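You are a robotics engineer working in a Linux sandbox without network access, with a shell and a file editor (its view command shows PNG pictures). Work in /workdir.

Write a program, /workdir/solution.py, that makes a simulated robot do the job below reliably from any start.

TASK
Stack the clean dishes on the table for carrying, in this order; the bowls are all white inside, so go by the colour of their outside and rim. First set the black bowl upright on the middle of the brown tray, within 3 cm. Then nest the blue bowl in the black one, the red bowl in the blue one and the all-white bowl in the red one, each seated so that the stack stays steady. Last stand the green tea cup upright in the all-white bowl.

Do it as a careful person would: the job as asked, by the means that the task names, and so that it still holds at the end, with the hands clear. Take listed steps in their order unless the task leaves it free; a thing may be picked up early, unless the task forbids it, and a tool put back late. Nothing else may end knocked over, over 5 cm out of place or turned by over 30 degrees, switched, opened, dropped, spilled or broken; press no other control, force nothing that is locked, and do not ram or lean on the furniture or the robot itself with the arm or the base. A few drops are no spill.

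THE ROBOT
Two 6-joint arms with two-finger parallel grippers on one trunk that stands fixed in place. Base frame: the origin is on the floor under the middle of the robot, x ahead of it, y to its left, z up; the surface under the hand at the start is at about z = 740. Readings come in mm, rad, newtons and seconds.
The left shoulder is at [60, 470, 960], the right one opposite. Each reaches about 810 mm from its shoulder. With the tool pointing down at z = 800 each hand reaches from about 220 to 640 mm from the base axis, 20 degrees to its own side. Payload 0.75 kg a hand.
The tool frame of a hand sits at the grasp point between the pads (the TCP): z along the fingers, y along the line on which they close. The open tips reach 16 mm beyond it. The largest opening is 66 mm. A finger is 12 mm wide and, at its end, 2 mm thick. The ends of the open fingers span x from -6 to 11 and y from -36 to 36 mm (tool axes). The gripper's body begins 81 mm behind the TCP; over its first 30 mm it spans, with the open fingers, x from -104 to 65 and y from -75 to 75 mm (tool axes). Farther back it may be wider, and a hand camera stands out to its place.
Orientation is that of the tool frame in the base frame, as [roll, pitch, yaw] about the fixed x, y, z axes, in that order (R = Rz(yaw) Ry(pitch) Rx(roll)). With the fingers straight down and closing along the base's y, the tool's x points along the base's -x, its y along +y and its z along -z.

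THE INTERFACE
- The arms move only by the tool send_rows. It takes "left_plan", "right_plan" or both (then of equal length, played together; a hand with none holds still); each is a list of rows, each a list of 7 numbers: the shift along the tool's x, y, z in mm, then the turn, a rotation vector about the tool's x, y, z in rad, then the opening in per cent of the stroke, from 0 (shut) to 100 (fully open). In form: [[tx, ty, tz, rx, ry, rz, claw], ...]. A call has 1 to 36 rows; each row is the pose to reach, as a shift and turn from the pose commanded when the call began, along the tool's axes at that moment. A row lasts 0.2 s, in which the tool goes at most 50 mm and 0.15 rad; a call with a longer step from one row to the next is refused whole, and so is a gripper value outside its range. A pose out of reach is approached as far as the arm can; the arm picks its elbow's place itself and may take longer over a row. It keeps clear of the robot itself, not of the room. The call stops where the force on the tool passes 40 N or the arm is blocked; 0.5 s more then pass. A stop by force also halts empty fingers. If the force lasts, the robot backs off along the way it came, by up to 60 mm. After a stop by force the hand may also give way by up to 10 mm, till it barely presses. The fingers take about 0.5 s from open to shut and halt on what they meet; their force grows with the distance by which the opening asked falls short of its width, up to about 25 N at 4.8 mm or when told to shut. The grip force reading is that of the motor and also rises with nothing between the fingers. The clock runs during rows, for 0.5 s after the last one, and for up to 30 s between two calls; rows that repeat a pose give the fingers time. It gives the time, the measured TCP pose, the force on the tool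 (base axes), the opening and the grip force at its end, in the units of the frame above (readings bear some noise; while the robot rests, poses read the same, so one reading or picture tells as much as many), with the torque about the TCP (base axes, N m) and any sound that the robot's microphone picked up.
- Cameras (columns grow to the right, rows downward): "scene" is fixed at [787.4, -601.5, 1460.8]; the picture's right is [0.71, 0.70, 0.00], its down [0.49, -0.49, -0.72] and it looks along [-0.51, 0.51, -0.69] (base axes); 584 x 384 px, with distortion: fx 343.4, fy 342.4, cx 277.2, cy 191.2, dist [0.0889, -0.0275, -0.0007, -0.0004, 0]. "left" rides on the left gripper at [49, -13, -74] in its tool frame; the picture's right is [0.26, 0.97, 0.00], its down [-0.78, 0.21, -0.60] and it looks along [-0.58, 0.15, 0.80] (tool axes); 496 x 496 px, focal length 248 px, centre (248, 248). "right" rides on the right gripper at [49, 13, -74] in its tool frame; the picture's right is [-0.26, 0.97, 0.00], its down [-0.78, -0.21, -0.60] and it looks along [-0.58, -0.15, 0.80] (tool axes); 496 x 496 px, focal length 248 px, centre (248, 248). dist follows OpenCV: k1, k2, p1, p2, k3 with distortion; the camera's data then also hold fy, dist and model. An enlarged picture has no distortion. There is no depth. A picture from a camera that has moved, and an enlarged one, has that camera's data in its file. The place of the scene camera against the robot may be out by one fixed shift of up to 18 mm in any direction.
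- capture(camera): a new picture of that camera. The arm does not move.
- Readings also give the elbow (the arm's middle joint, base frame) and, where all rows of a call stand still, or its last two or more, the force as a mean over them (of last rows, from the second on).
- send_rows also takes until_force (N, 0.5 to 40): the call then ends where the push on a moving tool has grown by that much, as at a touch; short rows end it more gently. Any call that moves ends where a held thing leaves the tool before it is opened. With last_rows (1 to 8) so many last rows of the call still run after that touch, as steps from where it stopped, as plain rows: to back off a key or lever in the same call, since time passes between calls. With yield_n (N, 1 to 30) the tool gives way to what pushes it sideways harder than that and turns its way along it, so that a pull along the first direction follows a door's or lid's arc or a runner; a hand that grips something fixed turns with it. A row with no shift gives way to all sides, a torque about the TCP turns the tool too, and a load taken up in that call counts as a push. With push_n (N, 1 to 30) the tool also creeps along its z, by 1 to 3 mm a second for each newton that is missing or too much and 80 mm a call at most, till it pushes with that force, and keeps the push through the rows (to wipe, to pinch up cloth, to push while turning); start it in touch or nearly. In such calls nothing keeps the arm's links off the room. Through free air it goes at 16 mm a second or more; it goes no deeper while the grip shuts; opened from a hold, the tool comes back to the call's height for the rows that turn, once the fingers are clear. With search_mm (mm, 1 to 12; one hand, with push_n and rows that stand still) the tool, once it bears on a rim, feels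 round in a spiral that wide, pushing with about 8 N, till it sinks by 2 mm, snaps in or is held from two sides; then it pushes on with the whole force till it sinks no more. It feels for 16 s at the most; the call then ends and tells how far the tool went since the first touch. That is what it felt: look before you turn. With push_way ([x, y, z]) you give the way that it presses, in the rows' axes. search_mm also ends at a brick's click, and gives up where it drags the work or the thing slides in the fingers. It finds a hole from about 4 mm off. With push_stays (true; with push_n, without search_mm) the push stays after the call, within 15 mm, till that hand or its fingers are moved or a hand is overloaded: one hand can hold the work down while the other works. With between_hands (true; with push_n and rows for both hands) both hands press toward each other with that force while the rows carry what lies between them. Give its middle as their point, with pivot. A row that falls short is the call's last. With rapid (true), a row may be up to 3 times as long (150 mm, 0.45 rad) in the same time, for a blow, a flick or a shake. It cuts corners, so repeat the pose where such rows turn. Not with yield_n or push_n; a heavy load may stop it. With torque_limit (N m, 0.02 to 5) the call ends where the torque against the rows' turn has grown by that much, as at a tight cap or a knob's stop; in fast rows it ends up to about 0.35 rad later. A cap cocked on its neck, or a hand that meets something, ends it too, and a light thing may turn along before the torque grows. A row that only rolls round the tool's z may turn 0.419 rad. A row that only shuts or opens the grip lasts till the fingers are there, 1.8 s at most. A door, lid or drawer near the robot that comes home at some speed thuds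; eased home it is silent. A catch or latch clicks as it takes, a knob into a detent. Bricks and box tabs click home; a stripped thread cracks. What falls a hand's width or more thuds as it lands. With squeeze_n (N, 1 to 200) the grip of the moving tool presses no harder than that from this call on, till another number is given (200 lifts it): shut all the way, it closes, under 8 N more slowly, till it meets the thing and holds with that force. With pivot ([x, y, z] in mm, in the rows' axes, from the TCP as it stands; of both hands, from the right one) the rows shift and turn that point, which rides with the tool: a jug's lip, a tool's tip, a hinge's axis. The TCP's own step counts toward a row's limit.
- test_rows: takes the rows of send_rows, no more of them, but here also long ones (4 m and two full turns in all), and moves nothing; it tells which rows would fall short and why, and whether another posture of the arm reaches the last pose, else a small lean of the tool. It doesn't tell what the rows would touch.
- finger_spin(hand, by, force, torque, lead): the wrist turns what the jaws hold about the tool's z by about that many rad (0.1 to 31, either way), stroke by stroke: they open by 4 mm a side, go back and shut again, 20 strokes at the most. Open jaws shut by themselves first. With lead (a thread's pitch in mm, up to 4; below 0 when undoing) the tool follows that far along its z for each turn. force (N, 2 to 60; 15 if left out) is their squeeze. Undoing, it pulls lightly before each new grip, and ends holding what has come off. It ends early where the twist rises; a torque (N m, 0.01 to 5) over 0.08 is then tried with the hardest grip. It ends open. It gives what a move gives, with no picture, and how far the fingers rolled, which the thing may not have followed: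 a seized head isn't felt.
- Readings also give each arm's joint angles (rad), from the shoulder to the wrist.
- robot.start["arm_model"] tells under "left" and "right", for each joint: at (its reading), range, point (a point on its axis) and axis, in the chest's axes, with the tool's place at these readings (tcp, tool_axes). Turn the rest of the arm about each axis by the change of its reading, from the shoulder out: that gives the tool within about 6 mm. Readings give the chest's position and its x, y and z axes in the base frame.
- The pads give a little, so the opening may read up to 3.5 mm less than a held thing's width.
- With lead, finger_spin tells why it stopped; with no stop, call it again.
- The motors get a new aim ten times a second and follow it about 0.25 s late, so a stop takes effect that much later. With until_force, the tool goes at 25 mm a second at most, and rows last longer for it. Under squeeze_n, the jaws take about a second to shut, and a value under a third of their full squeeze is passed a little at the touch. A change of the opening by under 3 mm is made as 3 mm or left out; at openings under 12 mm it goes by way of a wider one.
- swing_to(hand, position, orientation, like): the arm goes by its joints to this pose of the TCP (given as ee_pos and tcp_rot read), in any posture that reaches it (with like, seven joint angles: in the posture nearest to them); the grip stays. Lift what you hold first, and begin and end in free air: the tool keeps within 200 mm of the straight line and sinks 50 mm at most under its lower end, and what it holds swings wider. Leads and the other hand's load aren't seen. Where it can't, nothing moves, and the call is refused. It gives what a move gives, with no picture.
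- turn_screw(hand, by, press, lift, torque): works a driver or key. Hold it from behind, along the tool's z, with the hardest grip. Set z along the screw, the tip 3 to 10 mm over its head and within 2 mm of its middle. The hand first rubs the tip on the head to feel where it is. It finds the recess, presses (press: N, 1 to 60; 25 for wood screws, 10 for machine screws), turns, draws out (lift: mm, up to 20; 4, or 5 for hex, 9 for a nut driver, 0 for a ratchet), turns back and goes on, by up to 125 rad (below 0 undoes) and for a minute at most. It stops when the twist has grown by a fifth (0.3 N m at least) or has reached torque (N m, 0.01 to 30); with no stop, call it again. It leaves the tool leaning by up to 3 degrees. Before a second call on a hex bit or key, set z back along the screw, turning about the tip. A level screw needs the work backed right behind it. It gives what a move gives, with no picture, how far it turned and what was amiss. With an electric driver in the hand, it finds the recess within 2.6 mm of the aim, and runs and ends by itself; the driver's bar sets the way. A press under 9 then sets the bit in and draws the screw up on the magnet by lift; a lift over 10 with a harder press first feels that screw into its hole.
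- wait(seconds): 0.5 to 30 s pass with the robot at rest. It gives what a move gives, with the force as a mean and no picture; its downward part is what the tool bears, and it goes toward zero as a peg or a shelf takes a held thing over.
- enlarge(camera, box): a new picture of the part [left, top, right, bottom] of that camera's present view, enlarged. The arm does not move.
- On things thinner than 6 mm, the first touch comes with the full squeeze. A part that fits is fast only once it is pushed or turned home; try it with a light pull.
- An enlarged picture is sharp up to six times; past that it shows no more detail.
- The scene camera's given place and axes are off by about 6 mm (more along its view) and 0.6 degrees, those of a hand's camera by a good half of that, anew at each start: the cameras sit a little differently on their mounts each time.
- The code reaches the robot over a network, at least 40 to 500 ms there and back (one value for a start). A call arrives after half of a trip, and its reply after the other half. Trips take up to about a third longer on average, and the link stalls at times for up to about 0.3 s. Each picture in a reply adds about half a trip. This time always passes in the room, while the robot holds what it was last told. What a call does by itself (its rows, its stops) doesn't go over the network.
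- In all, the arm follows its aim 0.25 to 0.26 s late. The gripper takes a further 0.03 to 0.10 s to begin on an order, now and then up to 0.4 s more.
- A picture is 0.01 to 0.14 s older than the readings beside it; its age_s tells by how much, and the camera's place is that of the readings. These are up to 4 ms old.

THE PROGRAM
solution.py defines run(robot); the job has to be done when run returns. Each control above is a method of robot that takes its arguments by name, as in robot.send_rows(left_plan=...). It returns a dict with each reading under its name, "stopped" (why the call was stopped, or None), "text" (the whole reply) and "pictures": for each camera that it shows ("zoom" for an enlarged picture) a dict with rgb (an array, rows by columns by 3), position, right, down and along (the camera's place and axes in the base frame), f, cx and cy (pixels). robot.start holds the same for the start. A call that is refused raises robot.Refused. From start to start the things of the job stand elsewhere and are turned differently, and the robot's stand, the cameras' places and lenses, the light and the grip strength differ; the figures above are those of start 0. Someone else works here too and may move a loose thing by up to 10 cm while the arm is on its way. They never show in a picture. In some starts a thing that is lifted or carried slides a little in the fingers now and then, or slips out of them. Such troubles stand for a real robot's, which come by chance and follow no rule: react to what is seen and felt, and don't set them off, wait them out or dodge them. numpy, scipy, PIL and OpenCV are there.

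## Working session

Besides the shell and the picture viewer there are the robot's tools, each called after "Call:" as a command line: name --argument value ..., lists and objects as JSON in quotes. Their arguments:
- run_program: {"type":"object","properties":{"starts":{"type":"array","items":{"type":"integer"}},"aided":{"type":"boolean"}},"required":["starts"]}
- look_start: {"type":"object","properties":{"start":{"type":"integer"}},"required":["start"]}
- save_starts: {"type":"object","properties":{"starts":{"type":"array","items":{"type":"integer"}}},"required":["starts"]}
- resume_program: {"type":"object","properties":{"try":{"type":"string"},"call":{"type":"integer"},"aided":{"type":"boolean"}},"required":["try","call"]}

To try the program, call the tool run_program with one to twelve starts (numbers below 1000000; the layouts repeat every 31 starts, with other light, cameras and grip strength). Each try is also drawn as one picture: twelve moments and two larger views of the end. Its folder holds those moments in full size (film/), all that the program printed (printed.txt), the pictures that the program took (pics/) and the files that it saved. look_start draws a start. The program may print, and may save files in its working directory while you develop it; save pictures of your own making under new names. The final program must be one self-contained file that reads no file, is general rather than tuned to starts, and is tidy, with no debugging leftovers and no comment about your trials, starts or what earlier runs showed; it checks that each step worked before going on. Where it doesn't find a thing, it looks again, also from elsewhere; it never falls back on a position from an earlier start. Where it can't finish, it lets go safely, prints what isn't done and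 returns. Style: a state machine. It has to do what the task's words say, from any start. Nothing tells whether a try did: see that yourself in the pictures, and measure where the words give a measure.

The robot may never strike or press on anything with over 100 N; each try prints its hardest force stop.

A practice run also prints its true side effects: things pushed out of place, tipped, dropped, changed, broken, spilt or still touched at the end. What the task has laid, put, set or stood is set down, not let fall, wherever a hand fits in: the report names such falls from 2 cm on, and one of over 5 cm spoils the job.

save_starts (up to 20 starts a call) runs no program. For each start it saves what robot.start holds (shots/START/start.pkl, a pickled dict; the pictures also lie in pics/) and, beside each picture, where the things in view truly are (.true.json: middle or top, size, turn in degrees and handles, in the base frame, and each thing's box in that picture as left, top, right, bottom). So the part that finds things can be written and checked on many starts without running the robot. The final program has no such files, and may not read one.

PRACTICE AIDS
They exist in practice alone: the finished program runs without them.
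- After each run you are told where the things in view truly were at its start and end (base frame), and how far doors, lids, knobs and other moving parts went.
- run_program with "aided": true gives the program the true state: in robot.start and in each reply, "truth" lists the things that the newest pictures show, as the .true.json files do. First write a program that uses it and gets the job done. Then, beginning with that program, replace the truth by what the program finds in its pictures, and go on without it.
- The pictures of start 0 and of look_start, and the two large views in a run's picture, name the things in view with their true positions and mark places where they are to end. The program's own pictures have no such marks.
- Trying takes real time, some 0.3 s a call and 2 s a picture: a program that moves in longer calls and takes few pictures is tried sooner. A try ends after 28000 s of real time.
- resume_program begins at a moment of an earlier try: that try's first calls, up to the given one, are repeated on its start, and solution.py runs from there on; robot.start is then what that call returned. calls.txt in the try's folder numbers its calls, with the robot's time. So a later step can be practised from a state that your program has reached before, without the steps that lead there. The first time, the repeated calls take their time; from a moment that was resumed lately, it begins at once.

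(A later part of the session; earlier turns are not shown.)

```bash
cd /workdir; cat src/a_head.py src/b_vision.py
```

```text
"""Stack four bowls on the middle of a tray and stand a tea cup in the top one.

Each dish is pinched by its rim.  The hand's own camera guides the grip, and the other
hand's camera watches the dish and the stack while it is lowered.  Lengths are in mm.
"""
from dataclasses import dataclass, replace
from itertools import chain, combinations, product

import cv2
import numpy as np
from scipy.ndimage import gaussian_filter, map_coordinates, maximum_filter
from scipy.optimize import least_squares
from scipy.spatial.transform import Rotation

UP = np.array([0.0, 0.0, 1.0])
TABLE_Z = 740.0
TABLE_MIDDLE = np.array([480.0, 0.0, TABLE_Z])
TABLE_REACH = 560.0
TRAY_HALF = np.array([148.0, 98.0])
TRAY_HEIGHT = 20.0
TRAY_FLOOR = 4.5
LEVEL = 0.14                   # the most tilt that a camera may show of an upright dish (rad)
CAN_HEIGHT, CAN_RADIUS = 122.0, 33.0


@dataclass(frozen=True)
class Dish:
    """A round dish: its measures and how it is held."""
    name: str
    colour: str
    height: float = 60.5
    outer: float = 57.9        # radii of the rim
    inner: float = 54.1
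    foot: float = 25.0         # radius on which it stands
    steepest: float = 1.15     # tilt at which it can still come to rest (rad)
    lean: float = 0.28         # of the wall below the rim, from upright (rad)
    bite: float = 12.0         # how far the fingertips go below the rim
    seat: float = 17.0         # how far the rim stands above that of the bowl which it is set in

    @property
    def is_cup(self):
        return self.colour == "green"

    @property
    def edge(self):
        """Radius of the rim's edge that shows best."""
        return self.outer if self.colour == "white" else self.inner


BLACK = Dish("black bowl", "black")
BLUE = Dish("blue bowl", "blue")
RED = Dish("red bowl", "red")
WHITE = Dish("all-white bowl", "white")
CUP = Dish("green tea cup", "green", height=74.5, outer=34.8, inner=31.0, foot=32.0, steepest=1.8,
           lean=0.05, bite=18.0, seat=24.5)
ORDER = (BLACK, BLUE, RED, WHITE, CUP)


# ---------------------------------------------------------------- geometry

def unit(v):
    return v / np.maximum(np.linalg.norm(v, axis=-1, keepdims=True), 1e-9)


def length(v):
    return float(np.linalg.norm(v))


def apart(a, b):
    """The distance between two points, seen from above."""
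    return length((a - b)[:2])


def at_height(point, z):
    return np.r_[point[:2], z]


def turn(vector):
    return cv2.Rodrigues(np.array(vector, float))[0]


def turn_vector(matrix):
    return Rotation.from_matrix(matrix).as_rotvec()


def angle_between(a, b):
    return float(np.arctan2(length(np.cross(a, b)), np.dot(a, b)))


def turn_onto(a, b):
    """The shortest rotation that takes direction a to direction b."""
    return turn(unit(np.cross(a, b)) * angle_between(a, b))


def heading(azimuth):
    return np.array([np.cos(azimuth), np.sin(azimuth), 0.0])


def azimuth_of(v):
    return float(np.arctan2(v[1], v[0]))


def wrapped(angle):
    return (angle + np.pi) % (2 * np.pi) - np.pi


def spokes(normal, count):
    """Unit vectors evenly round the normal."""
    a = np.linspace(0, 2 * np.pi, count, endpoint=False)
    return np.c_[np.cos(a), np.sin(a), 0 * a] @ turn_onto(UP, normal).T


@dataclass
class Pose:
    pos: np.ndarray
    rot: np.ndarray

    def __matmul__(self, other):
        return Pose(self.pos + self.rot @ other.pos, self.rot @ other.rot)

    def inverse(self):
        return Pose(-self.rot.T @ self.pos, self.rot.T)

    def shifted(self, by):
        return Pose(self.pos + by, self.rot)

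    def turned(self, rot, pivot):
        return Pose(pivot + rot @ (self.pos - pivot), rot @ self.rot)


@dataclass
class Rim:
    """A dish's rim: its middle, its axis and the share of it that was seen."""
    centre: np.ndarray
    normal: np.ndarray
    seen: float = 0.0

    @property
    def tilt(self):
        return angle_between(self.normal, UP)

    def through(self, pose):
        return Rim(pose.pos + pose.rot @ self.centre, pose.rot @ self.normal, self.seen)

    def shifted(self, by):
        return Rim(self.centre + by, self.normal, self.seen)

    def onto(self, other):
        """The motion that lays this rim on the other."""
        rot = turn_onto(self.normal, other.normal)
        return Pose(other.centre - rot @ self.centre, rot)

    def offset_from(self, other):
        """How far this rim is above the other, its shift aside, and its tilt against it."""
        above = (self.centre - other.centre) @ other.normal
        return above, self.centre - other.centre - above * other.normal, angle_between(self.normal, other.normal)


@dataclass
class Tray:
    """The middle of the tray's rim and the heading of its long side."""
    centre: np.ndarray
    yaw: float


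@dataclass
class Obstacle:
    """An upright cylinder: the middle of its top and its radius."""
    top: np.ndarray
    radius: float


# ---------------------------------------------------------------- seeing

def camera_pose(picture):
    u, _, vt = np.linalg.svd([picture["right"], picture["down"], picture["along"]])
    return Pose(np.asarray(picture["position"], float), (u @ vt).T)


class View:
    """A picture with its camera."""

    def __init__(self, picture, shift=0.0):
        self.rgb = picture["rgb"].astype(np.float32)
        camera = camera_pose(picture)
        self.pos, self.axes = camera.pos + shift, camera.rot.T
        self.focal = np.array([picture["f"], picture.get("fy", picture["f"])])
        self.middle = np.array([picture["cx"], picture["cy"]]) - 0.5
        self.dist = picture.get("dist", np.zeros(5))
        self.size = np.array(self.rgb.shape[1::-1])
        red, green, blue = np.moveaxis(self.rgb, 2, 0)
        self.white = float(np.percentile(self.rgb.min(2), 99.3))
        cast = np.median(self.rgb[self.rgb.min(2) >= self.white], axis=0) / self.white
        bluish = np.maximum(blue / cast[2] - red / cast[0] - 0.06 * self.white, 0)
        self.pale = gaussian_filter(np.maximum(self.rgb.min(2) - 1.5 * bluish, 0), 0.6)
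        self.green = gaussian_filter(green - np.maximum(red, blue), 0.8)
        grey = self.pale / np.maximum(gaussian_filter(self.rgb.max(2), 0.6), 1)
        self.whiteness = np.clip((self.pale / self.white - 0.4) / 0.3, 0, 1) * np.clip((grey - 0.58) / 0.12, 0, 1)

    def project(self, points):
        d = (points - self.pos) @ self.axes.T
        x, y = np.moveaxis(d[..., :2] / np.maximum(d[..., 2:], 1.0), -1, 0)
        k1, k2, p1, p2, k3 = self.dist
        r2 = np.minimum(x * x + y * y, 2.0)
        s = 1 + r2 * (k1 + r2 * (k2 + r2 * k3))
        bent = np.stack([x * s + 2 * p1 * x * y + p2 * (r2 + 2 * x * x),
                         y * s + 2 * p2 * x * y + p1 * (r2 + 2 * y * y)], -1)
        return bent * self.focal + self.middle

    def scale(self, point):
        """Pixels to a millimetre at that point."""
        return self.focal[0] / max((point - self.pos) @ self.axes[2], 30.0)

    def onto(self, point, z):
        """Where the line of sight through a point meets that height."""
        return self.pos + (point - self.pos) * (z - self.pos[2]) / (point[2] - self.pos[2])

    def shows(self, pixels, margin=0.0):
        return np.all((pixels >= margin) & (pixels <= self.size - 1 - margin), axis=-1)

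    def sample(self, image, pixels):
        where = [pixels[..., 1], pixels[..., 0]]
        if image.ndim == 2:
            return map_coordinates(image, where, order=1, mode="nearest")
        return np.stack([self.sample(image[..., c], pixels) for c in range(image.shape[2])], -1)

    def plane(self, centre, normal, reach, step):
        """A square grid of points on a plane, and where the picture shows them."""
        ticks = np.arange(-round(reach / step), round(reach / step) + 1) * step
        axes = turn_onto(UP, normal)
        points = centre + ticks[:, None, None] * axes[:, 0] + ticks[None, :, None] * axes[:, 1]
        return points, self.project(points)

    def normals(self, points, tangents, outward):
        """Where a curve shows, and its normals there toward the outward side."""
        pixels = self.project(points)
        along = unit(self.project(points + tangents) - pixels)
        across = np.c_[along[:, 1], -along[:, 0]]
        side = np.sum(across * (self.project(points + outward) - pixels), axis=1, keepdims=True)
        return pixels, np.where(side < 0, -across, across)

    def falls(self, image, pixels, normals, window, wanted=None):
        """The steepest fall of the image along each normal: its place and its depth."""
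        offsets = np.linspace(-window, window, 2 * int(np.ceil(window * 3)) + 1)
        line = pixels[:, None] + normals[:, None] * offsets[:, None]
        step = normals[:, None] * 1.1
        fall = self.sample(image, line - step) - self.sample(image, line + step)
        fall *= self.shows(line, 2)
        merit = fall * (1 - 0.25 * (offsets / window) ** 2)
        if wanted is not None:
            merit *= wanted(line, normals[:, None])
        best = np.argmax(merit, axis=1)
        rows = np.arange(len(pixels))
        inner = (best > 0) & (best < len(offsets) - 1)
        return line[rows, best], fall[rows, best] * inner


def peaks(score, apart, least, most):
    """Indices of the highest local maxima."""
    found = np.argwhere((score == maximum_filter(score, int(apart))) & (score > least))
    return [tuple(i) for i in sorted(found, key=lambda i: -score[tuple(i)])[:most]]


def ring_mean(image, inner, outer):
    n = int(np.ceil(outer))
    radius = np.hypot(*np.mgrid[-n:n + 1, -n:n + 1])
    ring = np.clip(np.minimum(radius - inner, outer - radius) + 0.5, 0, 1).astype(np.float32)
    return cv2.filter2D(image.astype(np.float32), -1, ring / ring.sum(), borderType=cv2.BORDER_CONSTANT)


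def rim_guesses(view, dish, near, reach, most=6):
    """Rough places, the likeliest first, where a rim like this dish's may lie within reach of near."""
    step = dish.edge / 20
    points, pixels = view.plane(near.centre, near.normal, reach + 1.6 * dish.edge, step)
    shown = view.shows(pixels)
    if dish.is_cup:
        mark = np.clip((view.sample(view.green, pixels) + 8) / 25, 0, 1) * shown
    else:
        mark = np.clip((view.sample(view.pale, pixels) / view.white - 0.5) / 0.25, 0, 1) * shown
    sizes = np.array([0.82, 0.88, 0.94, 1.0, 1.06, 1.13, 1.2])
    scores = []
    for r in 20 * sizes:
        if dish.is_cup:
            scores.append(ring_mean(mark, r, 1.14 * r) - ring_mean(mark, 0.5 * r, 0.92 * r))
        else:
            scores.append(ring_mean(mark, 0.75 * r, 0.97 * r) - ring_mean(mark, 1.03 * r, 1.22 * r))
    scores = np.array(scores) * (np.linalg.norm(points - near.centre, axis=-1) <= reach)
    size = sizes[scores.argmax(0)]
    return [Rim(view.pos + (points[i] - view.pos) / size[i], near.normal)
            for i in peaks(scores.max(0), 9, 0.2, most)]


def rim_edges(view, dish, rim, window, count=144):
    """Edge points near the rim's outline, their normals and whether each can be the rim's."""
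    out = spokes(rim.normal, count)
    points = rim.centre + dish.edge * out
    pixels, normals = view.normals(points, np.cross(rim.normal, out), out)
    if dish.is_cup:
        edges, fall = view.falls(-view.green, pixels, normals, window)
        return edges, normals, (fall > 9) & (view.sample(view.green, edges + 1.5 * normals) > 2)

    def white_inside(places, normals):
        return view.sample(view.whiteness, places - 2.8 * normals)

    edges, fall = view.falls(view.pale, pixels, normals, window, white_inside)
    good = (fall > 0.07 * view.white) & (white_inside(edges, normals) > 0.3)
    if dish.colour == "white":
        # Where the white outer wall shows below the rim, its lower outline is the stronger edge.
        wall = out * np.cos(dish.lean) - rim.normal * np.sin(dish.lean)
        facing = np.sum(wall * unit(view.pos - points), axis=1)
        good &= (facing < 0.02) | (facing * 22 * view.scale(rim.centre) > 2 * window + 2)
    return edges, normals, good


def fit_rim(view, dish, guess, slack=0.2, first=9.0):
    """Fit the rim's circle to the picture; slack is how far its axis may be from the guess's (rad)."""
    rim = guess
    across = spokes(guess.normal, 4)[:2]
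    x = np.r_[guess.centre, 0.0, 0.0]
    scale = view.scale(guess.centre) * dish.edge / BLACK.edge
    count = 144
    start = spokes(guess.normal, count)

    def unpack(x):
        return Rim(x[:3], unit(guess.normal + x[3:] @ across))

    for window in np.maximum(np.array([first, first, first / 2, 2.5, 1.5, 1.2]) * scale, 2.0):
        edges, normals, good = rim_edges(view, dish, rim, window, count)
        if good.sum() < count / 8:
            return None
        start = spokes(rim.normal, count)[good]
        was = rim.normal

        def misfit(x):
            now = unpack(x)
            pixels = view.project(now.centre + dish.edge * start @ turn_onto(was, now.normal).T)
            return np.sum((pixels - edges[good]) * normals[good], axis=1)

        soft = max(0.15 * window, 0.35)
        x = least_squares(lambda x: np.r_[misfit(x), soft * x[3:] / slack, soft * (x[:3] - guess.centre) / 60],
                          x, loss="cauchy", f_scale=soft, x_scale=[1, 1, 1, 0.02, 0.02], max_nfev=12).x
        rim = unpack(x)
    rim.seen = float(np.sum(np.abs(misfit(x)) < max(0.45 * scale, 0.6))) / count
    return rim


def rim_colours(view, dish, rim):
    """Colours on the far part of a bowl's rim and just beyond it, against the bowl's white inside."""
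    out = spokes(rim.normal, 72)
    toward = unit(view.pos - rim.centre)
    out = out[(out @ toward < 0.25) & view.shows(view.project(rim.centre + 64 * out), 1)]
    inside, band, beyond = (view.sample(view.rgb, view.project(rim.centre + (dish.edge + r) * out))
                            for r in (-4.0, 1.8, 6.5))
    clear = inside.min(1) > 0.5 * view.white
    if clear.sum() < 6:
        return None
    white = np.median(inside[clear], axis=0)
    return band[clear] / white, beyond[clear] / white


def tray_guesses(view, centre, reach, most=3):
    """Places where four straight edges form the tray's rectangle, the likeliest first."""
    step = 3.0
    points, pixels = view.plane(centre, UP, reach + 190, step)
    blur = max(0.4 * step * view.scale(centre), 0.5)
    flat = view.sample(gaussian_filter(np.log(view.rgb + 25), (blur, blur, 0)), pixels)
    shown = cv2.erode(view.shows(pixels).astype(np.uint8), np.ones((3, 3)))
    gx, gy = np.gradient(flat, axis=(0, 1))
    xx, yy, xy = (np.sum(a * b, -1) for a, b in ((gx, gx), (gy, gy), (gx, gy)))
    weight = shown / (xx + yy + 0.006)
    cos2, sin2 = (gaussian_filter(v * weight, 1.2) for v in (xx - yy, 2 * xy))
    size = flat.shape[0]
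    middle = (size - 1) / 2
    long, short = (int(round(v / step)) for v in TRAY_HALF)
    yaws = np.radians(np.arange(0, 180, 3))
    scores = []
    for yaw in yaws:
        warp = cv2.getRotationMatrix2D((middle, middle), -np.degrees(yaw), 1)
        aligned = cv2.warpAffine(cos2 * np.cos(2 * yaw) + sin2 * np.sin(2 * yaw), warp, (size, size))
        ends = np.sqrt(np.maximum(cv2.blur(aligned, (2 * short - 5, 1)), 0) + 0.02)
        sides = np.sqrt(np.maximum(cv2.blur(-aligned, (1, 2 * long - 5)), 0) + 0.02)
        score = (np.roll(ends, long, 0) + np.roll(ends, -long, 0) + np.roll(sides, short, 1) + np.roll(sides, -short, 1)) / 4
        scores.append(cv2.warpAffine(score, warp, (size, size), flags=cv2.INTER_LINEAR | cv2.WARP_INVERSE_MAP))
    scores = np.array(scores)
    brown = (flat[..., 0] > flat[..., 1] + 0.03) & (flat[..., 0] > np.log(110))
    allowed = (np.linalg.norm(points - centre, axis=-1) <= reach) & (ring_mean(brown, -1, short - 3) > 0.3)
    best = scores.max(0) * allowed
    return [Tray(points[i], yaws[scores[(slice(None), *i)].argmax()]) for i in peaks(best, 15, 0.4, most)]


def tray_side_scores(view, tray, side, offsets):
    """How well the rim fits at each offset of one side.

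    The rim's top is lighter than the brown wall that shows below it, and the foot of an inner wall gleams.
    """
    out, along = heading(tray.yaw + side * np.pi / 2), heading(tray.yaw + (side + 1) * np.pi / 2)
    middle = tray.centre + TRAY_HALF[side % 2] * out
    stations = np.linspace(-1, 1, 25) * (TRAY_HALF[1 - side % 2] - 15)
    line = middle + stations[:, None, None] * along + offsets[None, :, None] * out
    toward = view.pos - middle
    slant = toward @ out / toward[2]
    width = max(4.0, 1.5 / view.scale(middle))

    def shade(offset):
        return np.log(view.sample(view.rgb, view.project(line + offset * out)) + 20)

    wall = shade(width if slant > -0.15 else -width)
    merit = np.clip((shade(0) - wall).mean(-1) / 0.25, -0.5, 1)
    if slant <= -0.15:
        foot = 11.5 * slant - 6.5
        gleam = shade(foot) - (shade(foot - width) + shade(foot + width)) / 2
        merit = 0.75 * merit + 0.4 * np.clip(gleam.mean(-1) / 0.2, -0.5, 1)
    brown = np.clip((wall[..., 0] - wall[..., 2] - 0.3) / 0.35, 0, 1)
    return gaussian_filter(np.mean(merit * brown * view.shows(view.project(line), 2), axis=0), 0.8)


def fit_tray(view, guess, slack):
    """Move the guess onto the tray's rim, whose size may seem off by slack; gives the tray and its score."""
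    offsets = np.arange(-24.0, 24.1)
    stretch = 0.2 * ((offsets[:, None] + offsets) / slack) ** 2
    best, best_score = guess, 0.0
    for yaw in guess.yaw + np.radians(np.arange(-4.5, 4.6, 0.75)):
        sides = [tray_side_scores(view, Tray(guess.centre, yaw), side, offsets) for side in range(4)]
        sides = [np.sqrt(np.maximum(s, 0) + 0.02) for s in sides]
        centre, score = guess.centre, 0.0
        for side in (0, 1):
            pair = sides[side][:, None] + sides[side + 2] - stretch
            i, j = np.unravel_index(pair.argmax(), pair.shape)
            centre = centre + heading(yaw + side * np.pi / 2) * (offsets[i] - offsets[j]) / 2
            score += pair[i, j] / 4
        if score > best_score:
            best, best_score = Tray(centre, yaw), score
    return best, best_score


def green_cans(view, cup):
    """Tall green things on the table, other than the cup at that rim."""
    green = (view.green > 6).astype(np.uint8)
    if cup is not None:
        for depth in np.linspace(0, CUP.height, 5):
            centre = cup.centre - depth * cup.normal
            cv2.circle(green, np.round(view.project(centre)).astype(int).tolist(), int(48 * view.scale(centre)), 0, -1)
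    green = gaussian_filter(green.astype(np.float32), 10 * view.scale(TABLE_MIDDLE))
    points, _ = view.plane(TABLE_MIDDLE, UP, TABLE_REACH, 8.0)
    pixels = view.project(points + np.linspace(-5, CAN_HEIGHT - 20, 8)[:, None, None, None] * UP)
    score = np.mean(view.sample(green, pixels) * view.shows(pixels), axis=0)
    return [Obstacle(points[i] + CAN_HEIGHT * UP, CAN_RADIUS + 12) for i in peaks(score, 15, 0.25, 1)]
```

```bash
cd /workdir; cat src/c_look.py src/d_arm.py
```

```text
def bowl_colour(view, dish, rim):
    """The colour of the bowl whose rim was fitted as this dish's; None where it can't be told."""
    colours = rim_colours(view, dish, rim)
    if colours is None:
        return None
    band, beyond = colours
    red, green, blue = np.median(band, axis=0)
    if np.median(np.abs(band - beyond).max(1)) < 0.09:
        return "white"
    if blue > 0.6 and blue > 1.2 * red:
        return "blue"
    if red > 0.7 and green < 0.62 * red and blue > 0.7 * green:
        return "red"
    if red < 0.62 and green < 1.15 * red:
        return "black"
    return None


def rims_near(view, dish, near, reach, slack, least, height):
    """Rims of this dish's size within reach of near, and within height of its plane."""
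    for guess in [near] + rim_guesses(view, dish, near, reach, 4):
        rim = fit_rim(view, dish, guess, slack)
        if rim is not None and rim.seen >= least:
            above, aside, tilt = rim.offset_from(near)
            if abs(above) < height and length(aside) < 1.3 * reach and tilt < 2.5 * slack + 0.05:
                yield rim


def most_seen(rims):
    best = None
    for rim in rims:
        if best is None or rim.seen > best.seen:
            best = rim
        if best.seen > 0.7:
            break
    return best


def has_colour(view, dish, rim):
    return dish.is_cup or bowl_colour(view, dish, rim) == dish.colour


def can_rest(dish, rim):
    """Whether the dish can lie so, on the table or on what stands there."""
    lowest = rim.centre[2] - dish.height * np.cos(rim.tilt) - dish.foot * np.sin(rim.tilt)
    return rim.tilt < dish.steepest and -25 < lowest - TABLE_Z < 120


def find_rim(view, dish, near, reach, height, slack=0.2, least=0.55):
    """The rim of the dish of this colour within reach of near; else None."""
    return most_seen(rim for rim in rims_near(view, dish, near, reach, slack, least, height) if has_colour(view, dish, rim))


def lying_rims(view, dish, point, reach):
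    """The ways in which the dish may lie near a point, at any tilt: one picture of a circle often allows two."""
    normals = [turn(tilt * heading(azimuth)) @ UP for tilt in np.arange(0, dish.steepest, 0.39)
               for azimuth in np.linspace(0, 2 * np.pi, 1 + int(14 * np.sin(tilt)), endpoint=False)]
    guesses = (guess for normal in normals if normal @ unit(view.pos - point) > 0.3
               for guess in rim_guesses(view, dish, Rim(point, normal), reach, 3))
    fits = (fit_rim(view, dish, guess, 0.5) for guess in guesses)
    best = most_seen(rim for rim in fits if rim is not None and rim.seen > 0.55 and has_colour(view, dish, rim))
    if best is None:
        return []
    sight = unit(view.pos - best.centre)
    twins = [fit_rim(view, dish, Rim(best.centre, normal), 0.5)
             for normal in (best.normal, 2 * (best.normal @ sight) * sight - best.normal)]
    return [rim for rim in twins if rim is not None and rim.seen > 0.45 and can_rest(dish, rim)]


def follow_rim(view, dish, near, reach, least):
    """The rim of a dish that is known to be close to near, and may be mostly hidden; else None."""
    return most_seen(rims_near(view, dish, near, reach, 0.2, least, reach))


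def still_there(view, dish, rim):
    """Whether part of this rim still shows at its place."""
    edges, _, good = rim_edges(view, dish, rim, 5 * view.scale(rim.centre))
    outline = view.project(rim.centre + dish.edge * spokes(rim.normal, len(edges)))
    return np.mean(good & (np.linalg.norm(edges - outline, axis=1) < 2.5 * view.scale(rim.centre))) > 0.2


# Outline of the open fingers' ends in the left hand's tool frame; the right hand is its mirror image.
FINGER_OUTLINES = np.array([
    [[-11.5, -36.2, -19.4], [-0.7, -33.4, 16.0], [9.7, -33.4, 16.0], [15.5, -44.7, -11.5]],
    [[-9.0, 33.0, -17.8], [-0.8, 32.2, 16.0], [9.3, 32.2, 16.0], [13.5, 42.6, -5.4]]])
HAND_CAMERA = np.array([48.7, -12.8, -73.6])


def camera_offset(view, tool, mirror):
    """How far a hand's camera sits from its stated place (tool axes), by the open fingers in its picture."""
    points, tangents, outward = [], [], []
    for outline in FINGER_OUTLINES * [1, mirror, 1]:
        for k, shares in enumerate((np.linspace(0, 0.95, 18), np.linspace(0.2, 0.75, 6), np.linspace(0.05, 1, 18))):
            along = unit(outline[k + 1] - outline[k])
            for share in shares:
                points.append(outline[k] + share * (outline[k + 1] - outline[k]))
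                tangents.append(along)
                outward.append(unit(points[-1] - outline.mean(0)))
    points = np.array(points) @ tool.rot.T + tool.pos
    _, normals = view.normals(points, np.array(tangents) @ tool.rot.T, np.array(outward) @ tool.rot.T)
    dark = -gaussian_filter(np.log(view.rgb.max(2) + 12), 0.7)

    def outline_at(offsets):
        return view.project(points - (offsets @ tool.rot.T)[..., None, :])

    ticks = np.arange(-9.0, 9.1, 1.0)
    grid = np.stack(np.meshgrid(ticks, ticks, ticks), -1).reshape(-1, 3)
    pixels = outline_at(grid)
    contrast = view.sample(dark, pixels - 3 * normals) - view.sample(dark, pixels + 3 * normals)
    offset = grid[np.clip(contrast, 0, 0.7).sum(1).argmax()]
    for window in (4.0, 2.5):
        edges, fall = view.falls(dark, outline_at(offset), normals, window)

        def misfit(offset):
            return np.sum((outline_at(offset) - edges) * normals, axis=1)[fall > 0.2]

        if np.mean(fall > 0.2) < 0.6:
            return None
        offset = least_squares(misfit, offset, loss="cauchy", f_scale=0.6).x
    return offset if np.sum(np.abs(misfit(offset)) < 1.0) > 0.65 * len(points) else None


class Eye:
    """A camera, and the searches that are made with it."""

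    def __init__(self, robot, name):
        self.robot, self.name = robot, name
        self.whole = None

    def view(self, picture):
        raise NotImplementedError

    def look(self):
        self.whole = self.view(self.robot.capture(camera=self.name)["pictures"][self.name])
        return self.whole

    def zoom(self, point, radius):
        """An enlarged view of a ball; the camera must not have moved since the last look."""
        size = self.whole.size
        half = np.clip(1.1 * radius * self.whole.scale(point), size[1] / 12, size[1] / 2) * size / size[1]
        middle = np.clip(self.whole.project(point), half, size - half)
        box = np.round(np.r_[middle - half, middle + half]).astype(int).tolist()
        return self.view(self.robot.enlarge(camera=self.name, box=box)["pictures"]["zoom"])

    def find_dishes(self, dishes):
        """The rims of those of the dishes that the last look shows upright on the table."""
        found = {}
        for model in (BLACK, CUP):
            level = at_height(TABLE_MIDDLE, TABLE_Z + model.height)
            for guess in rim_guesses(self.whole, model, Rim(level, UP), TABLE_REACH, 7):
                wanted = [dish for dish in dishes if dish.is_cup == model.is_cup and dish not in found]
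                if not wanted:
                    break
                near = Rim(self.whole.onto(guess.centre, level[2] + 15), UP)
                view = self.zoom(near.centre, 110)
                for dish in wanted:
                    rim = find_rim(view, dish, near, 70, 60)
                    if rim is not None and rim.tilt < LEVEL and can_rest(dish, rim):
                        found[dish] = rim
                        break
        return found

    def find_tray(self, near=TABLE_MIDDLE, reach=400.0):
        """The tray, if the last look shows it within reach of that point."""
        best, best_score = None, 0.7
        for guess in tray_guesses(self.whole, at_height(near, TABLE_Z + TRAY_HEIGHT), reach):
            tray, score = fit_tray(self.zoom(guess.centre, 190), guess, 6)
            if score > best_score:
                best, best_score = tray, score
            if best_score > 0.8:
                break
        return best


class SceneCamera(Eye):
    def __init__(self, robot):
        super().__init__(robot, "scene")
        self.shift = np.zeros(3)

    def view(self, picture):
        return View(picture, self.shift)

    def level(self, rims):
        """Correct the camera's height, once, by dishes that stand on the table; gives their rims anew."""
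        errors = [TABLE_Z + dish.height - rim.centre[2] for dish, rim in rims.items()]
        change = UP * np.median(errors) if len(errors) >= 3 and not self.shift.any() else 0 * UP
        self.shift = self.shift + change
        self.whole.pos = self.whole.pos + change
        return {dish: rim.shifted(change) for dish, rim in rims.items()}


# ---------------------------------------------------------------- moving

JOINTS = [0, 1, 3, 4, 5, 6]
FULL_OPENING = 66.0
WRIST_REACH = 600.0

# Balls (x, y, z, radius in the tool frame) that amply cover a hand with its camera, and a dish in it.
HAND_HULL = np.array([[0, 0, -5, 42], [0, 0, -55, 56], [49, 0, -74, 35], [-62, 0, -115, 52], [30, 0, -115, 52],
                      [0, 45, -110, 45], [0, -45, -110, 45], [0, 0, -165, 58]], float)
DISH_HULL = np.array([[0, 50, 35, 65], [0, -50, 35, 65]], float)
LINK_RADIUS = 52.0


class Stopped(Exception):
    """A move ended early."""


class Arm(Eye):
    """One arm with its camera: its kinematics, and moves that make up for the lag of its soft joints."""

    def __init__(self, robot, name, both):
        super().__init__(robot, name)
        self.both = both
        self.mirror = 1 if name == "left" else -1
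        model = robot.start["arm_model"][name]
        chest = Pose(np.array(robot.start["chest position"]), np.array(robot.start["chest axes"]).T)
        self.zero = np.array(model["at"])[JOINTS]
        self.limits = np.array(model["range"])[JOINTS]
        self.points = np.array(model["point"])[JOINTS] @ chest.rot.T + chest.pos
        self.axes = unit(np.array(model["axis"])[JOINTS] @ chest.rot.T)
        self.tool = chest @ Pose(np.array(model["tcp"]), Rotation.from_matrix(np.array(model["tool_axes"]).T).as_matrix())
        self.shoulder = self.points[1]
        self.hand_length = length(self.points[4] - self.tool.pos)
        # How far a joint's command is ahead of its reading while it rises, and while it falls.
        self.lag_rising = np.array([5, 11, 12, 4, -8, 9]) * 1e-3
        self.lag_falling = np.array([-3, -22, -5, -6, -20, -2]) * 1e-3
        self.opening = FULL_OPENING
        self.camera_offset = None
        self.read(robot.start)
        self.command = self.slack_command()
        picture = robot.start["pictures"][name]
        self.camera_axes = self.pose.rot.T @ camera_pose(picture).rot
        self.camera_offset = camera_offset(self.view(picture), self.pose, self.mirror)

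    def read(self, reply):
        self.joints = np.array(reply[self.name + "_joint angles"])[JOINTS]
        self.pose = Pose(np.array(reply[self.name + "_ee_pos"]),
                         Rotation.from_euler("xyz", reply[self.name + "_tcp_rot"]).as_matrix())
        self.gap = reply[self.name + "_finger_gap"]

    @property
    def holds(self):
        return self.opening == 0 and self.gap > 2.0

    @property
    def other(self):
        return self.both[1 - self.both.index(self)]

    def slack_command(self):
        """The command under which the arm stays where it is and presses on nothing."""
        return self.joints + (self.lag_rising + self.lag_falling) / 2

    def forward(self, joints):
        """The tool's pose, and each joint's place and axis."""
        link, places, axes = Pose(np.zeros(3), np.eye(3)), [], []
        for point, axis, angle in zip(self.points, self.axes, joints - self.zero):
            places.append(link.pos + link.rot @ point)
            axes.append(link.rot @ axis)
            rot = turn(axis * angle)
            link = link @ Pose(point - rot @ point, rot)
        return link @ self.tool, np.array(places), np.array(axes)

    def solve(self, pose, seed):
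        """The joint angles nearest to seed for a pose, and how far they miss it."""
        joints = np.array(seed, float)
        for _ in range(30):
            now, places, axes = self.forward(joints)
            error = np.r_[pose.pos - now.pos, 200 * turn_vector(pose.rot @ now.rot.T)]
            if length(error) < 0.03:
                break
            jacobian = np.vstack([np.cross(axes, now.pos - places).T, 200 * axes.T])
            step = np.linalg.solve(jacobian.T @ jacobian + 30 * np.eye(6), jacobian.T @ error)
            joints += step * min(1.0, 0.5 / np.abs(step).max())
            joints[2] = max(joints[2], 0.2)
        return joints, length(error)

    def posture_near(self, pose):
        """Joint angles, with the elbow up, that come as near to a pose as can be."""
        toward = pose.pos - self.hand_length * pose.rot[:, 2] - self.shoulder
        swing = wrapped(azimuth_of(toward) - azimuth_of(self.points[4] - self.shoulder))
        seed = np.array([self.zero[0] + swing * np.sign(self.axes[0, 2]), 0.4, 1.2, 0.0, 1.4, 0.0])
        now, _, axes = self.forward(seed)
        seed[5] = np.arctan2(np.cross(now.rot[:, 0], pose.rot[:, 0]) @ axes[5], now.rot[:, 0] @ pose.rot[:, 0])
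        joints = self.solve(pose, seed)[0]
        joints[5] = wrapped(joints[5])
        return joints

    def posture(self, pose):
        """Joint angles for a pose, with room to spare in every joint; else None."""
        if length(pose.pos - self.hand_length * pose.rot[:, 2] - self.shoulder) > WRIST_REACH:
            return None
        joints = self.posture_near(pose)
        reached = length(self.forward(joints)[0].pos - pose.pos) < 0.5
        roomy = np.all((joints > self.limits[:, 0] + 0.08) & (joints < self.limits[:, 1] - 0.08))
        return joints if reached and roomy and joints[4] > 0.3 and abs(joints[3]) < 1.5 else None

    def hull(self, joints, loaded):
        """Balls that cover the forearm and the hand in that posture."""
        pose, places, _ = self.forward(joints)
        hand = np.vstack([HAND_HULL, DISH_HULL]) if loaded else HAND_HULL
        forearm = np.linspace(places[2], places[4], 7)
        return np.r_[np.c_[hand[:, :3] @ pose.rot.T + pose.pos, hand[:, 3]], np.c_[forearm, np.full(7, LINK_RADIUS)]]

    def room(self, way, others_joints=None, loaded=False):
        """The least room between this arm, in these postures, and the other arm."""
        other = self.other.hull(self.other.joints if others_joints is None else others_joints, self.other.holds)
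        own = np.vstack([self.hull(joints, loaded or self.holds) for joints in way])
        return float(np.min(np.linalg.norm(own[:, None, :3] - other[:, :3], axis=-1) - own[:, 3:] - other[:, 3]))

    def send(self, commands, opening):
        """Send joint commands as rows."""
        poses = [self.forward(self.command)[0]]
        for joints in commands:
            poses += path_between(poses[-1], self.forward(joints)[0], 47.0, 0.14)
        self.opening = opening
        for first in range(0, len(poses) - 1, 36):
            start = poses[first].inverse()
            rows = [[*(start @ pose).pos, *turn_vector((start @ pose).rot), 100 * opening / FULL_OPENING]
                    for pose in poses[first + 1:first + 37]]
            reply = self.robot.send_rows(**{self.name + "_plan": np.round(rows, 5).tolist()})
            for arm in self.both:
                arm.read(reply)
            if reply["stopped"]:
                self.command = self.slack_command()
                raise Stopped(reply["stopped"])
        self.command = np.array(commands[-1])

    def follow(self, way, opening=None, free=True):
        """Go through these joint angles, one a row, and come to rest; a move in free air shows the lags anew."""
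        if self.room(way) < min(10.0, self.room([self.joints]) - 3):
            raise Stopped("the other arm is in the way")
        before, reached, command = self.joints, self.joints.copy(), self.command.copy()
        commands, last_way = [], np.zeros(6)
        for joints in way:
            moving = np.abs(joints - reached) > 0.0015
            moving |= (joints - reached) * last_way > 0
            last_way = np.where(moving, np.sign(joints - reached), last_way)
            command = np.where(moving, joints + np.where(last_way > 0, self.lag_rising, self.lag_falling), command)
            reached = np.where(moving, joints, reached)
            commands.append(command)
        self.send(commands + commands[-1:] * 2, self.opening if opening is None else opening)
        if not free:
            return
        lag = self.command - self.joints
        driven = (self.joints - before) * last_way > 0.0025
        rose, fell = (driven & (last_way > 0)) | (lag > self.lag_rising), (driven & (last_way < 0)) | (lag < self.lag_falling)
        self.lag_rising = np.where(rose, lag, np.maximum(self.lag_rising, lag + 0.006 * fell))
        self.lag_falling = np.where(fell, lag, np.minimum(self.lag_falling, lag - 0.006 * rose))

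    def glide(self, poses, opening=None, free=True):
        """Go through these poses, one a row."""
        here = self.forward(self.joints)[0]
        correction = self.pose.inverse() @ here
        way = [self.joints]
        for pose in poses:
            joints, miss = self.solve(pose @ correction, way[-1])
            if miss > 8:
                raise Stopped("out of reach")
            way.append(np.clip(joints, self.limits[:, 0] + 0.02, self.limits[:, 1] - 0.02))
        self.follow(way[1:], opening, free)

    def move(self, pose, opening=None, step=12.0, free=True):
        """Go straight to a pose."""
        self.glide(path_between(self.pose, pose, step, 0.05), opening, free)

    def swing(self, joints, opening):
        """Go by the joints to a posture, through free air, unless the arm is there."""
        if np.abs(joints - self.joints).max() < 0.06 and opening == self.opening:
            return
        poses = [self.forward(between)[0] for between in np.linspace(self.joints, joints, 13)]
        rows = sum(max(length(b.pos - a.pos) / 32, length(turn_vector(b.rot @ a.rot.T)) / 0.1) for a, b in zip(poses, poses[1:]))
        self.follow([self.joints + s * (joints - self.joints) for s in eased(rows)], opening)

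    def set_fingers(self, opening):
        self.send([self.command] * 5, opening)

    def relax(self):
        self.send([self.slack_command()] * 2, self.opening)

    def sink(self, most):
        """Go down in short steps, by most at the farthest; tells whether something stopped the hand."""
        start, heights = self.pose, []
        for depth in np.linspace(0, most, int(np.ceil(most / 4)) + 1)[1:]:
            self.move(start.shifted(-depth * UP), free=False)
            heights.append(self.pose.pos[2])
            if len(heights) > 2 and heights[-3] - heights[-1] < 3.2:
                return True
        return False

    def view(self, picture):
        """A picture of this hand's camera, from where the camera truly sits on the hand."""
        place = HAND_CAMERA * [1, self.mirror, 1] + (0 if self.camera_offset is None else self.camera_offset)
        camera = self.pose @ Pose(place, self.camera_axes)
        right, down, along = camera.rot.T
        return View(dict(picture, position=camera.pos, right=right, down=down, along=along))

    def look(self):
        """A new picture; open fingers in it show where the camera sits, if that isn't known yet."""
        view = super().look()
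        if self.camera_offset is None and self.gap > FULL_OPENING - 1:
            self.camera_offset = camera_offset(view, self.pose, self.mirror)
            if self.camera_offset is not None:
                view.pos = view.pos + self.pose.rot @ self.camera_offset
        return view


def eased(rows):
    """Shares of a way of so many rows at full speed, with a soft start and end."""
    count = int(np.ceil(rows)) + 3
    speed = np.minimum(np.minimum(np.arange(1, count + 1), np.arange(count, 0, -1)), 4)
    return np.cumsum(speed) / speed.sum()


def blend(a, b, share):
    return Pose(a.pos + share * (b.pos - a.pos), turn(share * turn_vector(b.rot @ a.rot.T)) @ a.rot)


def path_between(a, b, step, angle):
    count = max(1, int(np.ceil(max(length(b.pos - a.pos) / step, length(turn_vector(b.rot @ a.rot.T)) / angle))))
    return [blend(a, b, k / count) for k in range(1, count + 1)]
```

```bash
cd /workdir; cat src/e_grip.py
```

```text
# ---------------------------------------------------------------- gripping

TIP = np.array([4.5, 0.0, 16.0])      # between the fingertips, in the tool frame
GRIP_OPENING = 32.0
NESTED_BITE = 8.5                     # on a bowl that sits in another
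STANDOFF = 130.0                      # how far back from a grip the hand first looks
CARRY_ROOM = 28.0                     # between a carried dish and what it passes
ARM_ROOM = 30.0                       # between the two arms
FREE_HEIGHT = 915.0                   # of an empty hand, above all that stands on the table
PARK = np.array([110.0, 210.0, 1010.0])
DECK_FRONT, DECK_TOP = 175.0, 835.0   # the deck on which the arms stand

# Balls (x, y, z, radius in the tool frame) that cover the half-open fingers and the gripper.
HAND_BALLS = np.array(
    [[4.5, s * y, z, r] for s in (-1, 1) for y, z, r in ((17, 13, 6), (19, -4, 10), (23, -28, 15), (28, -55, 21))]
    + [[x, y, -96, 15] for x in (-25, 25) for y in (-62, -30, 0, 30, 62)]
    + [[x, y, -96, 15] for x in (-91, -60, 52) for y in (-22, 22)] + [[49, 0, -74, 22], [0, 0, -165, 50]], float)


@dataclass(frozen=True)
class Grip:
    """A pinch of a rim: where round the dish, which way the hand faces, its pitch about the closing line, how deep."""
    azimuth: float
    facing: int
    pitch: float
    bite: float

    def pose(self, dish, rim, back=0.0):
        """The tool's pose on that rim, or so far back from it along the fingers."""
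        out = heading(self.azimuth)
        down = -out * np.sin(dish.lean) - UP * np.cos(dish.lean)
        closing = self.facing * (UP * np.sin(dish.lean) - out * np.cos(dish.lean))
        rot = turn(closing * self.pitch) @ np.c_[np.cross(closing, down), closing, down]
        half = (self.bite - 4 * abs(np.sin(self.pitch))) / 2
        tip = out * 0.975 * (dish.inner + dish.outer) / 2 + half * (down + rot[:, 2] / np.cos(self.pitch))
        return Pose(rim.centre, turn_onto(UP, rim.normal)) @ Pose(tip - rot @ (TIP + back * UP), rot)


def fingers_down(point, ahead):
    """The pose at this point with the fingers straight down and the camera looking ahead."""
    return Pose(point, np.c_[-ahead, np.cross(UP, ahead), -UP])


def park_posture(arm):
    """Over the robot's own deck, out of the cameras' way."""
    point = PARK * [1, arm.mirror, 1]
    return arm.posture(fingers_down(point, heading(azimuth_of(point - arm.shoulder))))


def circling_postures(arm, point, sides):
    """Postures in which this hand's camera sees a point, from those of so many sides that it can reach."""
    azimuths = azimuth_of(arm.shoulder - point) + (np.arange(sides) - (sides - 1) / 2) * 2 * np.pi / sides
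    postures = []
    for out in map(heading, azimuths):
        ways = (arm.posture(fingers_down(at_height(point + distance * out, FREE_HEIGHT + 30), -out)) for distance in (170, 110))
        postures += [joints for joints in ways if joints is not None][:1]
    return postures


def watch_postures(arm, point):
    """Postures, the best first, in which this hand's camera sees a point ahead of its open fingers."""
    between_fingers = turn_onto(unit(np.array([-0.24, 0.11 * arm.mirror, 0.96])), UP)
    postures = []
    for elevation, swerve in ((0.72, 0.0), (0.9, 0.0), (0.72, 0.45), (1.1, 0.0), (0.9, -0.35)):
        back = heading(azimuth_of(arm.shoulder - point) - arm.mirror * swerve)
        sight = -back * np.cos(elevation) - UP * np.sin(elevation)
        across = unit(np.cross(UP, sight))
        rot = np.c_[np.cross(across, sight), across, sight] @ between_fingers
        ways = (arm.posture(Pose(point - distance * sight - rot @ (HAND_CAMERA * [1, arm.mirror, 1]), rot))
                for distance in (360, 320, 285))
        postures += [joints for joints in ways if joints is not None][:1]
    return postures


def righting(rim):
    """The rims through which a dish that lies tilted is raised and turned upright; none if it stands."""
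    if rim.tilt < LEVEL:
        return []
    raised = rim.centre + (25 + 40 * np.sin(rim.tilt)) * UP
    return [Rim(raised, normal) for normal in (rim.normal, unit(rim.normal + UP), UP)]


def clearance(pose, obstacles):
    """The least room between the hand at this pose and the obstacles, the table or the robot's deck."""
    balls = HAND_BALLS[:, :3] @ pose.rot.T + pose.pos
    sides = [(balls[:, 0] - DECK_FRONT, balls[:, 2] - DECK_TOP), (0 * balls[:, 0], balls[:, 2] - TABLE_Z - 6)]
    sides += [(np.linalg.norm((balls - o.top)[:, :2], axis=1) - o.radius, balls[:, 2] - o.top[2]) for o in obstacles]
    beside, above = np.moveaxis(np.array(sides), 1, 0)
    room = np.where((beside > 0) & (above > 0), np.hypot(beside, above), np.maximum(beside, above))
    return float(np.min(room - HAND_BALLS[:, 3]))


def crowding(grip, dish, rim, obstacles):
    """How cramped the hand is on its way to that grip; infinite where it doesn't fit."""
    others = [o for o in obstacles if apart(o.top, rim.centre) > 40]
    room = min(clearance(grip.pose(dish, rim, back), others) for back in (0, 30, 60, STANDOFF))
    # Things that no camera has shown can only stand beyond the dish.
    unseen = max(0.0, np.cos(grip.azimuth)) * np.clip((rim.centre[0] - 380) / 100, 0, 2)
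    return max(0.0, 32 - room) / 8 + unseen if room > 6 else np.inf


def strain(arm, poses):
    """How awkward it is for the arm to pass these poses; infinite where it can't."""
    postures = []
    for pose in poses:
        joints = arm.posture(pose)
        if joints is None or (postures and np.abs(joints - postures[-1]).max() > 1.5):
            return np.inf
        postures.append(joints)
    _, shoulder, elbow, forearm, wrist, roll = np.transpose(postures)
    excess = [4 * (0.9 - elbow), 3 * (elbow - 2.3), 3 * (0.7 - wrist), 8 * (shoulder - 0.95),
              2 * (np.abs(roll) - 2.4), np.abs(forearm) - 0.7]
    return float(np.maximum(excess, 0).sum(0).mean())


def leave_cost(arm, grip, dish, target, obstacles):
    cost = 0.8 * abs(grip.azimuth - azimuth_of(arm.shoulder - target.centre)) + crowding(grip, dish, target, obstacles)
    if cost == np.inf:
        return cost
    return cost + 1.5 * strain(arm, [grip.pose(dish, target.shifted(height * UP)) for height in (0, 70)])


def easiest_leave(arm, grip, dish, target, obstacles):
    """That grip, turned round the dish so that it is left at target most easily, and the cost of this."""
    azimuths = azimuth_of(arm.shoulder - target.centre) + np.radians(np.arange(-75, 76, 25))
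    grips = (replace(grip, azimuth=azimuth) for azimuth in azimuths)
    return min(((grip, leave_cost(arm, grip, dish, target, obstacles)) for grip in grips), key=lambda pair: pair[1])


def take_cost(arm, grip, dish, source, obstacles, tried):
    repeats = sum(g.facing == grip.facing and abs(wrapped(g.azimuth - grip.azimuth)) < 0.3 for g in tried)
    low_side = heading(grip.azimuth) @ source.normal + np.sin(source.tilt)
    cost = (0.15 * abs(grip.azimuth - azimuth_of(arm.shoulder - source.centre)) + 0.7 * repeats + 3 * low_side
            + crowding(grip, dish, source, obstacles))
    if cost == np.inf:
        return cost
    poses = [grip.pose(dish, source, STANDOFF)] + [grip.pose(dish, rim) for rim in [source] + righting(source)]
    return cost + strain(arm, poses)


def easiest_take(arm, grip, dish, source, obstacles, tried):
    """That grip, turned round the dish so that it is taken most easily; grips that were tried count as harder."""
    azimuths = azimuth_of(arm.shoulder - source.centre) + np.radians(np.arange(-150, 181, 30))
    grips = (replace(grip, azimuth=azimuth) for azimuth in azimuths)
    return min(((grip, take_cost(arm, grip, dish, source, obstacles, tried)) for grip in grips), key=lambda pair: pair[1])


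@dataclass
class Plan:
    arm: Arm
    take: Grip
    leave: Grip
    cost: float

    def way(self, dish, source, target):
        """Postures that the arm passes from here on, roughly."""
        poses = [] if self.arm.holds else [self.take.pose(dish, source, back) for back in (STANDOFF, 0)]
        poses += [self.leave.pose(dish, target.shifted(height * UP)) for height in (100, 0)]
        stops = [self.arm.joints] + [self.arm.posture_near(pose) for pose in poses]
        return np.vstack([np.linspace(a, b, 7) for a, b in zip(stops, stops[1:])])


def best_plan(arms, dish, source, target, obstacles, tried=()):
    """The easiest way for an arm to take the dish at source and leave it at target; else None."""
    nested = not dish.is_cup and any(apart(o.top, source.centre) < 40 for o in obstacles)
    best = None
    for pitch, arm, side in product((0.0, 0.25, -0.25, 0.5, -0.5, 0.75, -0.75), arms, (1, -1)):
        if best is not None and best.cost < 4 * abs(pitch):
            break
        grip = Grip(0.0, side * arm.mirror, pitch, NESTED_BITE if nested else dish.bite)
        leave, leaving = easiest_leave(arm, grip, dish, target, obstacles)
        if leaving == np.inf:
            continue
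        take, taking = easiest_take(arm, grip, dish, source, obstacles, tried)
        plan = Plan(arm, take, leave, taking + leaving + 4 * abs(pitch))
        if plan.cost < (np.inf if best is None else best.cost - 0.05):
            if arm.room(plan.way(dish, source, target), park_posture(arm.other), loaded=True) > ARM_ROOM:
                best = plan
    return best


def carry_height(dish, point, obstacles):
    """The height of the rim at which a dish safely passes over this point."""
    tops = [o.top[2] - max(0.0, apart(o.top, point) - o.radius - dish.outer - CARRY_ROOM) for o in obstacles]
    return max(tops + [TABLE_Z + TRAY_HEIGHT]) + CARRY_ROOM + dish.height


def carry_path(arm, dish, held, upright, joints, obstacles):
    """Poses that take a held dish, upright and no higher than need be, to where it is in that posture."""
    start, end = arm.forward(arm.joints)[0], arm.forward(joints)[0]
    swing = (joints[0] - arm.joints[0]) * arm.axes[0]
    rows = max(length(end.pos - start.pos) / 22, np.abs(joints - arm.joints).max() / 0.08)
    poses, height = [arm.pose], 0.0
    for share in np.r_[0, eased(rows)]:
        pose = arm.forward(arm.joints + share * (joints - arm.joints))[0] @ start.inverse() @ arm.pose
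        rim = held.through(pose)
        height = max(height, carry_height(dish, rim.centre, obstacles))
        level = Rim(at_height(rim.centre, height), turn((share - 1) * swing) @ upright)
        poses += path_between(poses[-1], rim.onto(level) @ pose, *((32, 0.1) if share else (12, 0.05)))
    return poses[1:]


def free_spots(dish, near, tray, homes, obstacles):
    """Rims for this dish, the nearest first, at free places on the table: amid those where dishes have stood."""
    places = list(homes) + [place for a, b in combinations(homes, 2) for place in np.linspace(a, b, 5)[1:-1]]
    spots = []
    for place in sorted(places, key=lambda place: apart(place, near)):
        beside = np.abs((place - tray.centre) @ turn(tray.yaw * UP))[:2] - TRAY_HALF
        room = min([length(np.maximum(beside, 0)) + 15] + [apart(o.top, place) - o.radius for o in obstacles])
        if room > dish.outer + CARRY_ROOM:
            spots.append(Rim(at_height(place, TABLE_Z + dish.height), UP))
    return spots
```

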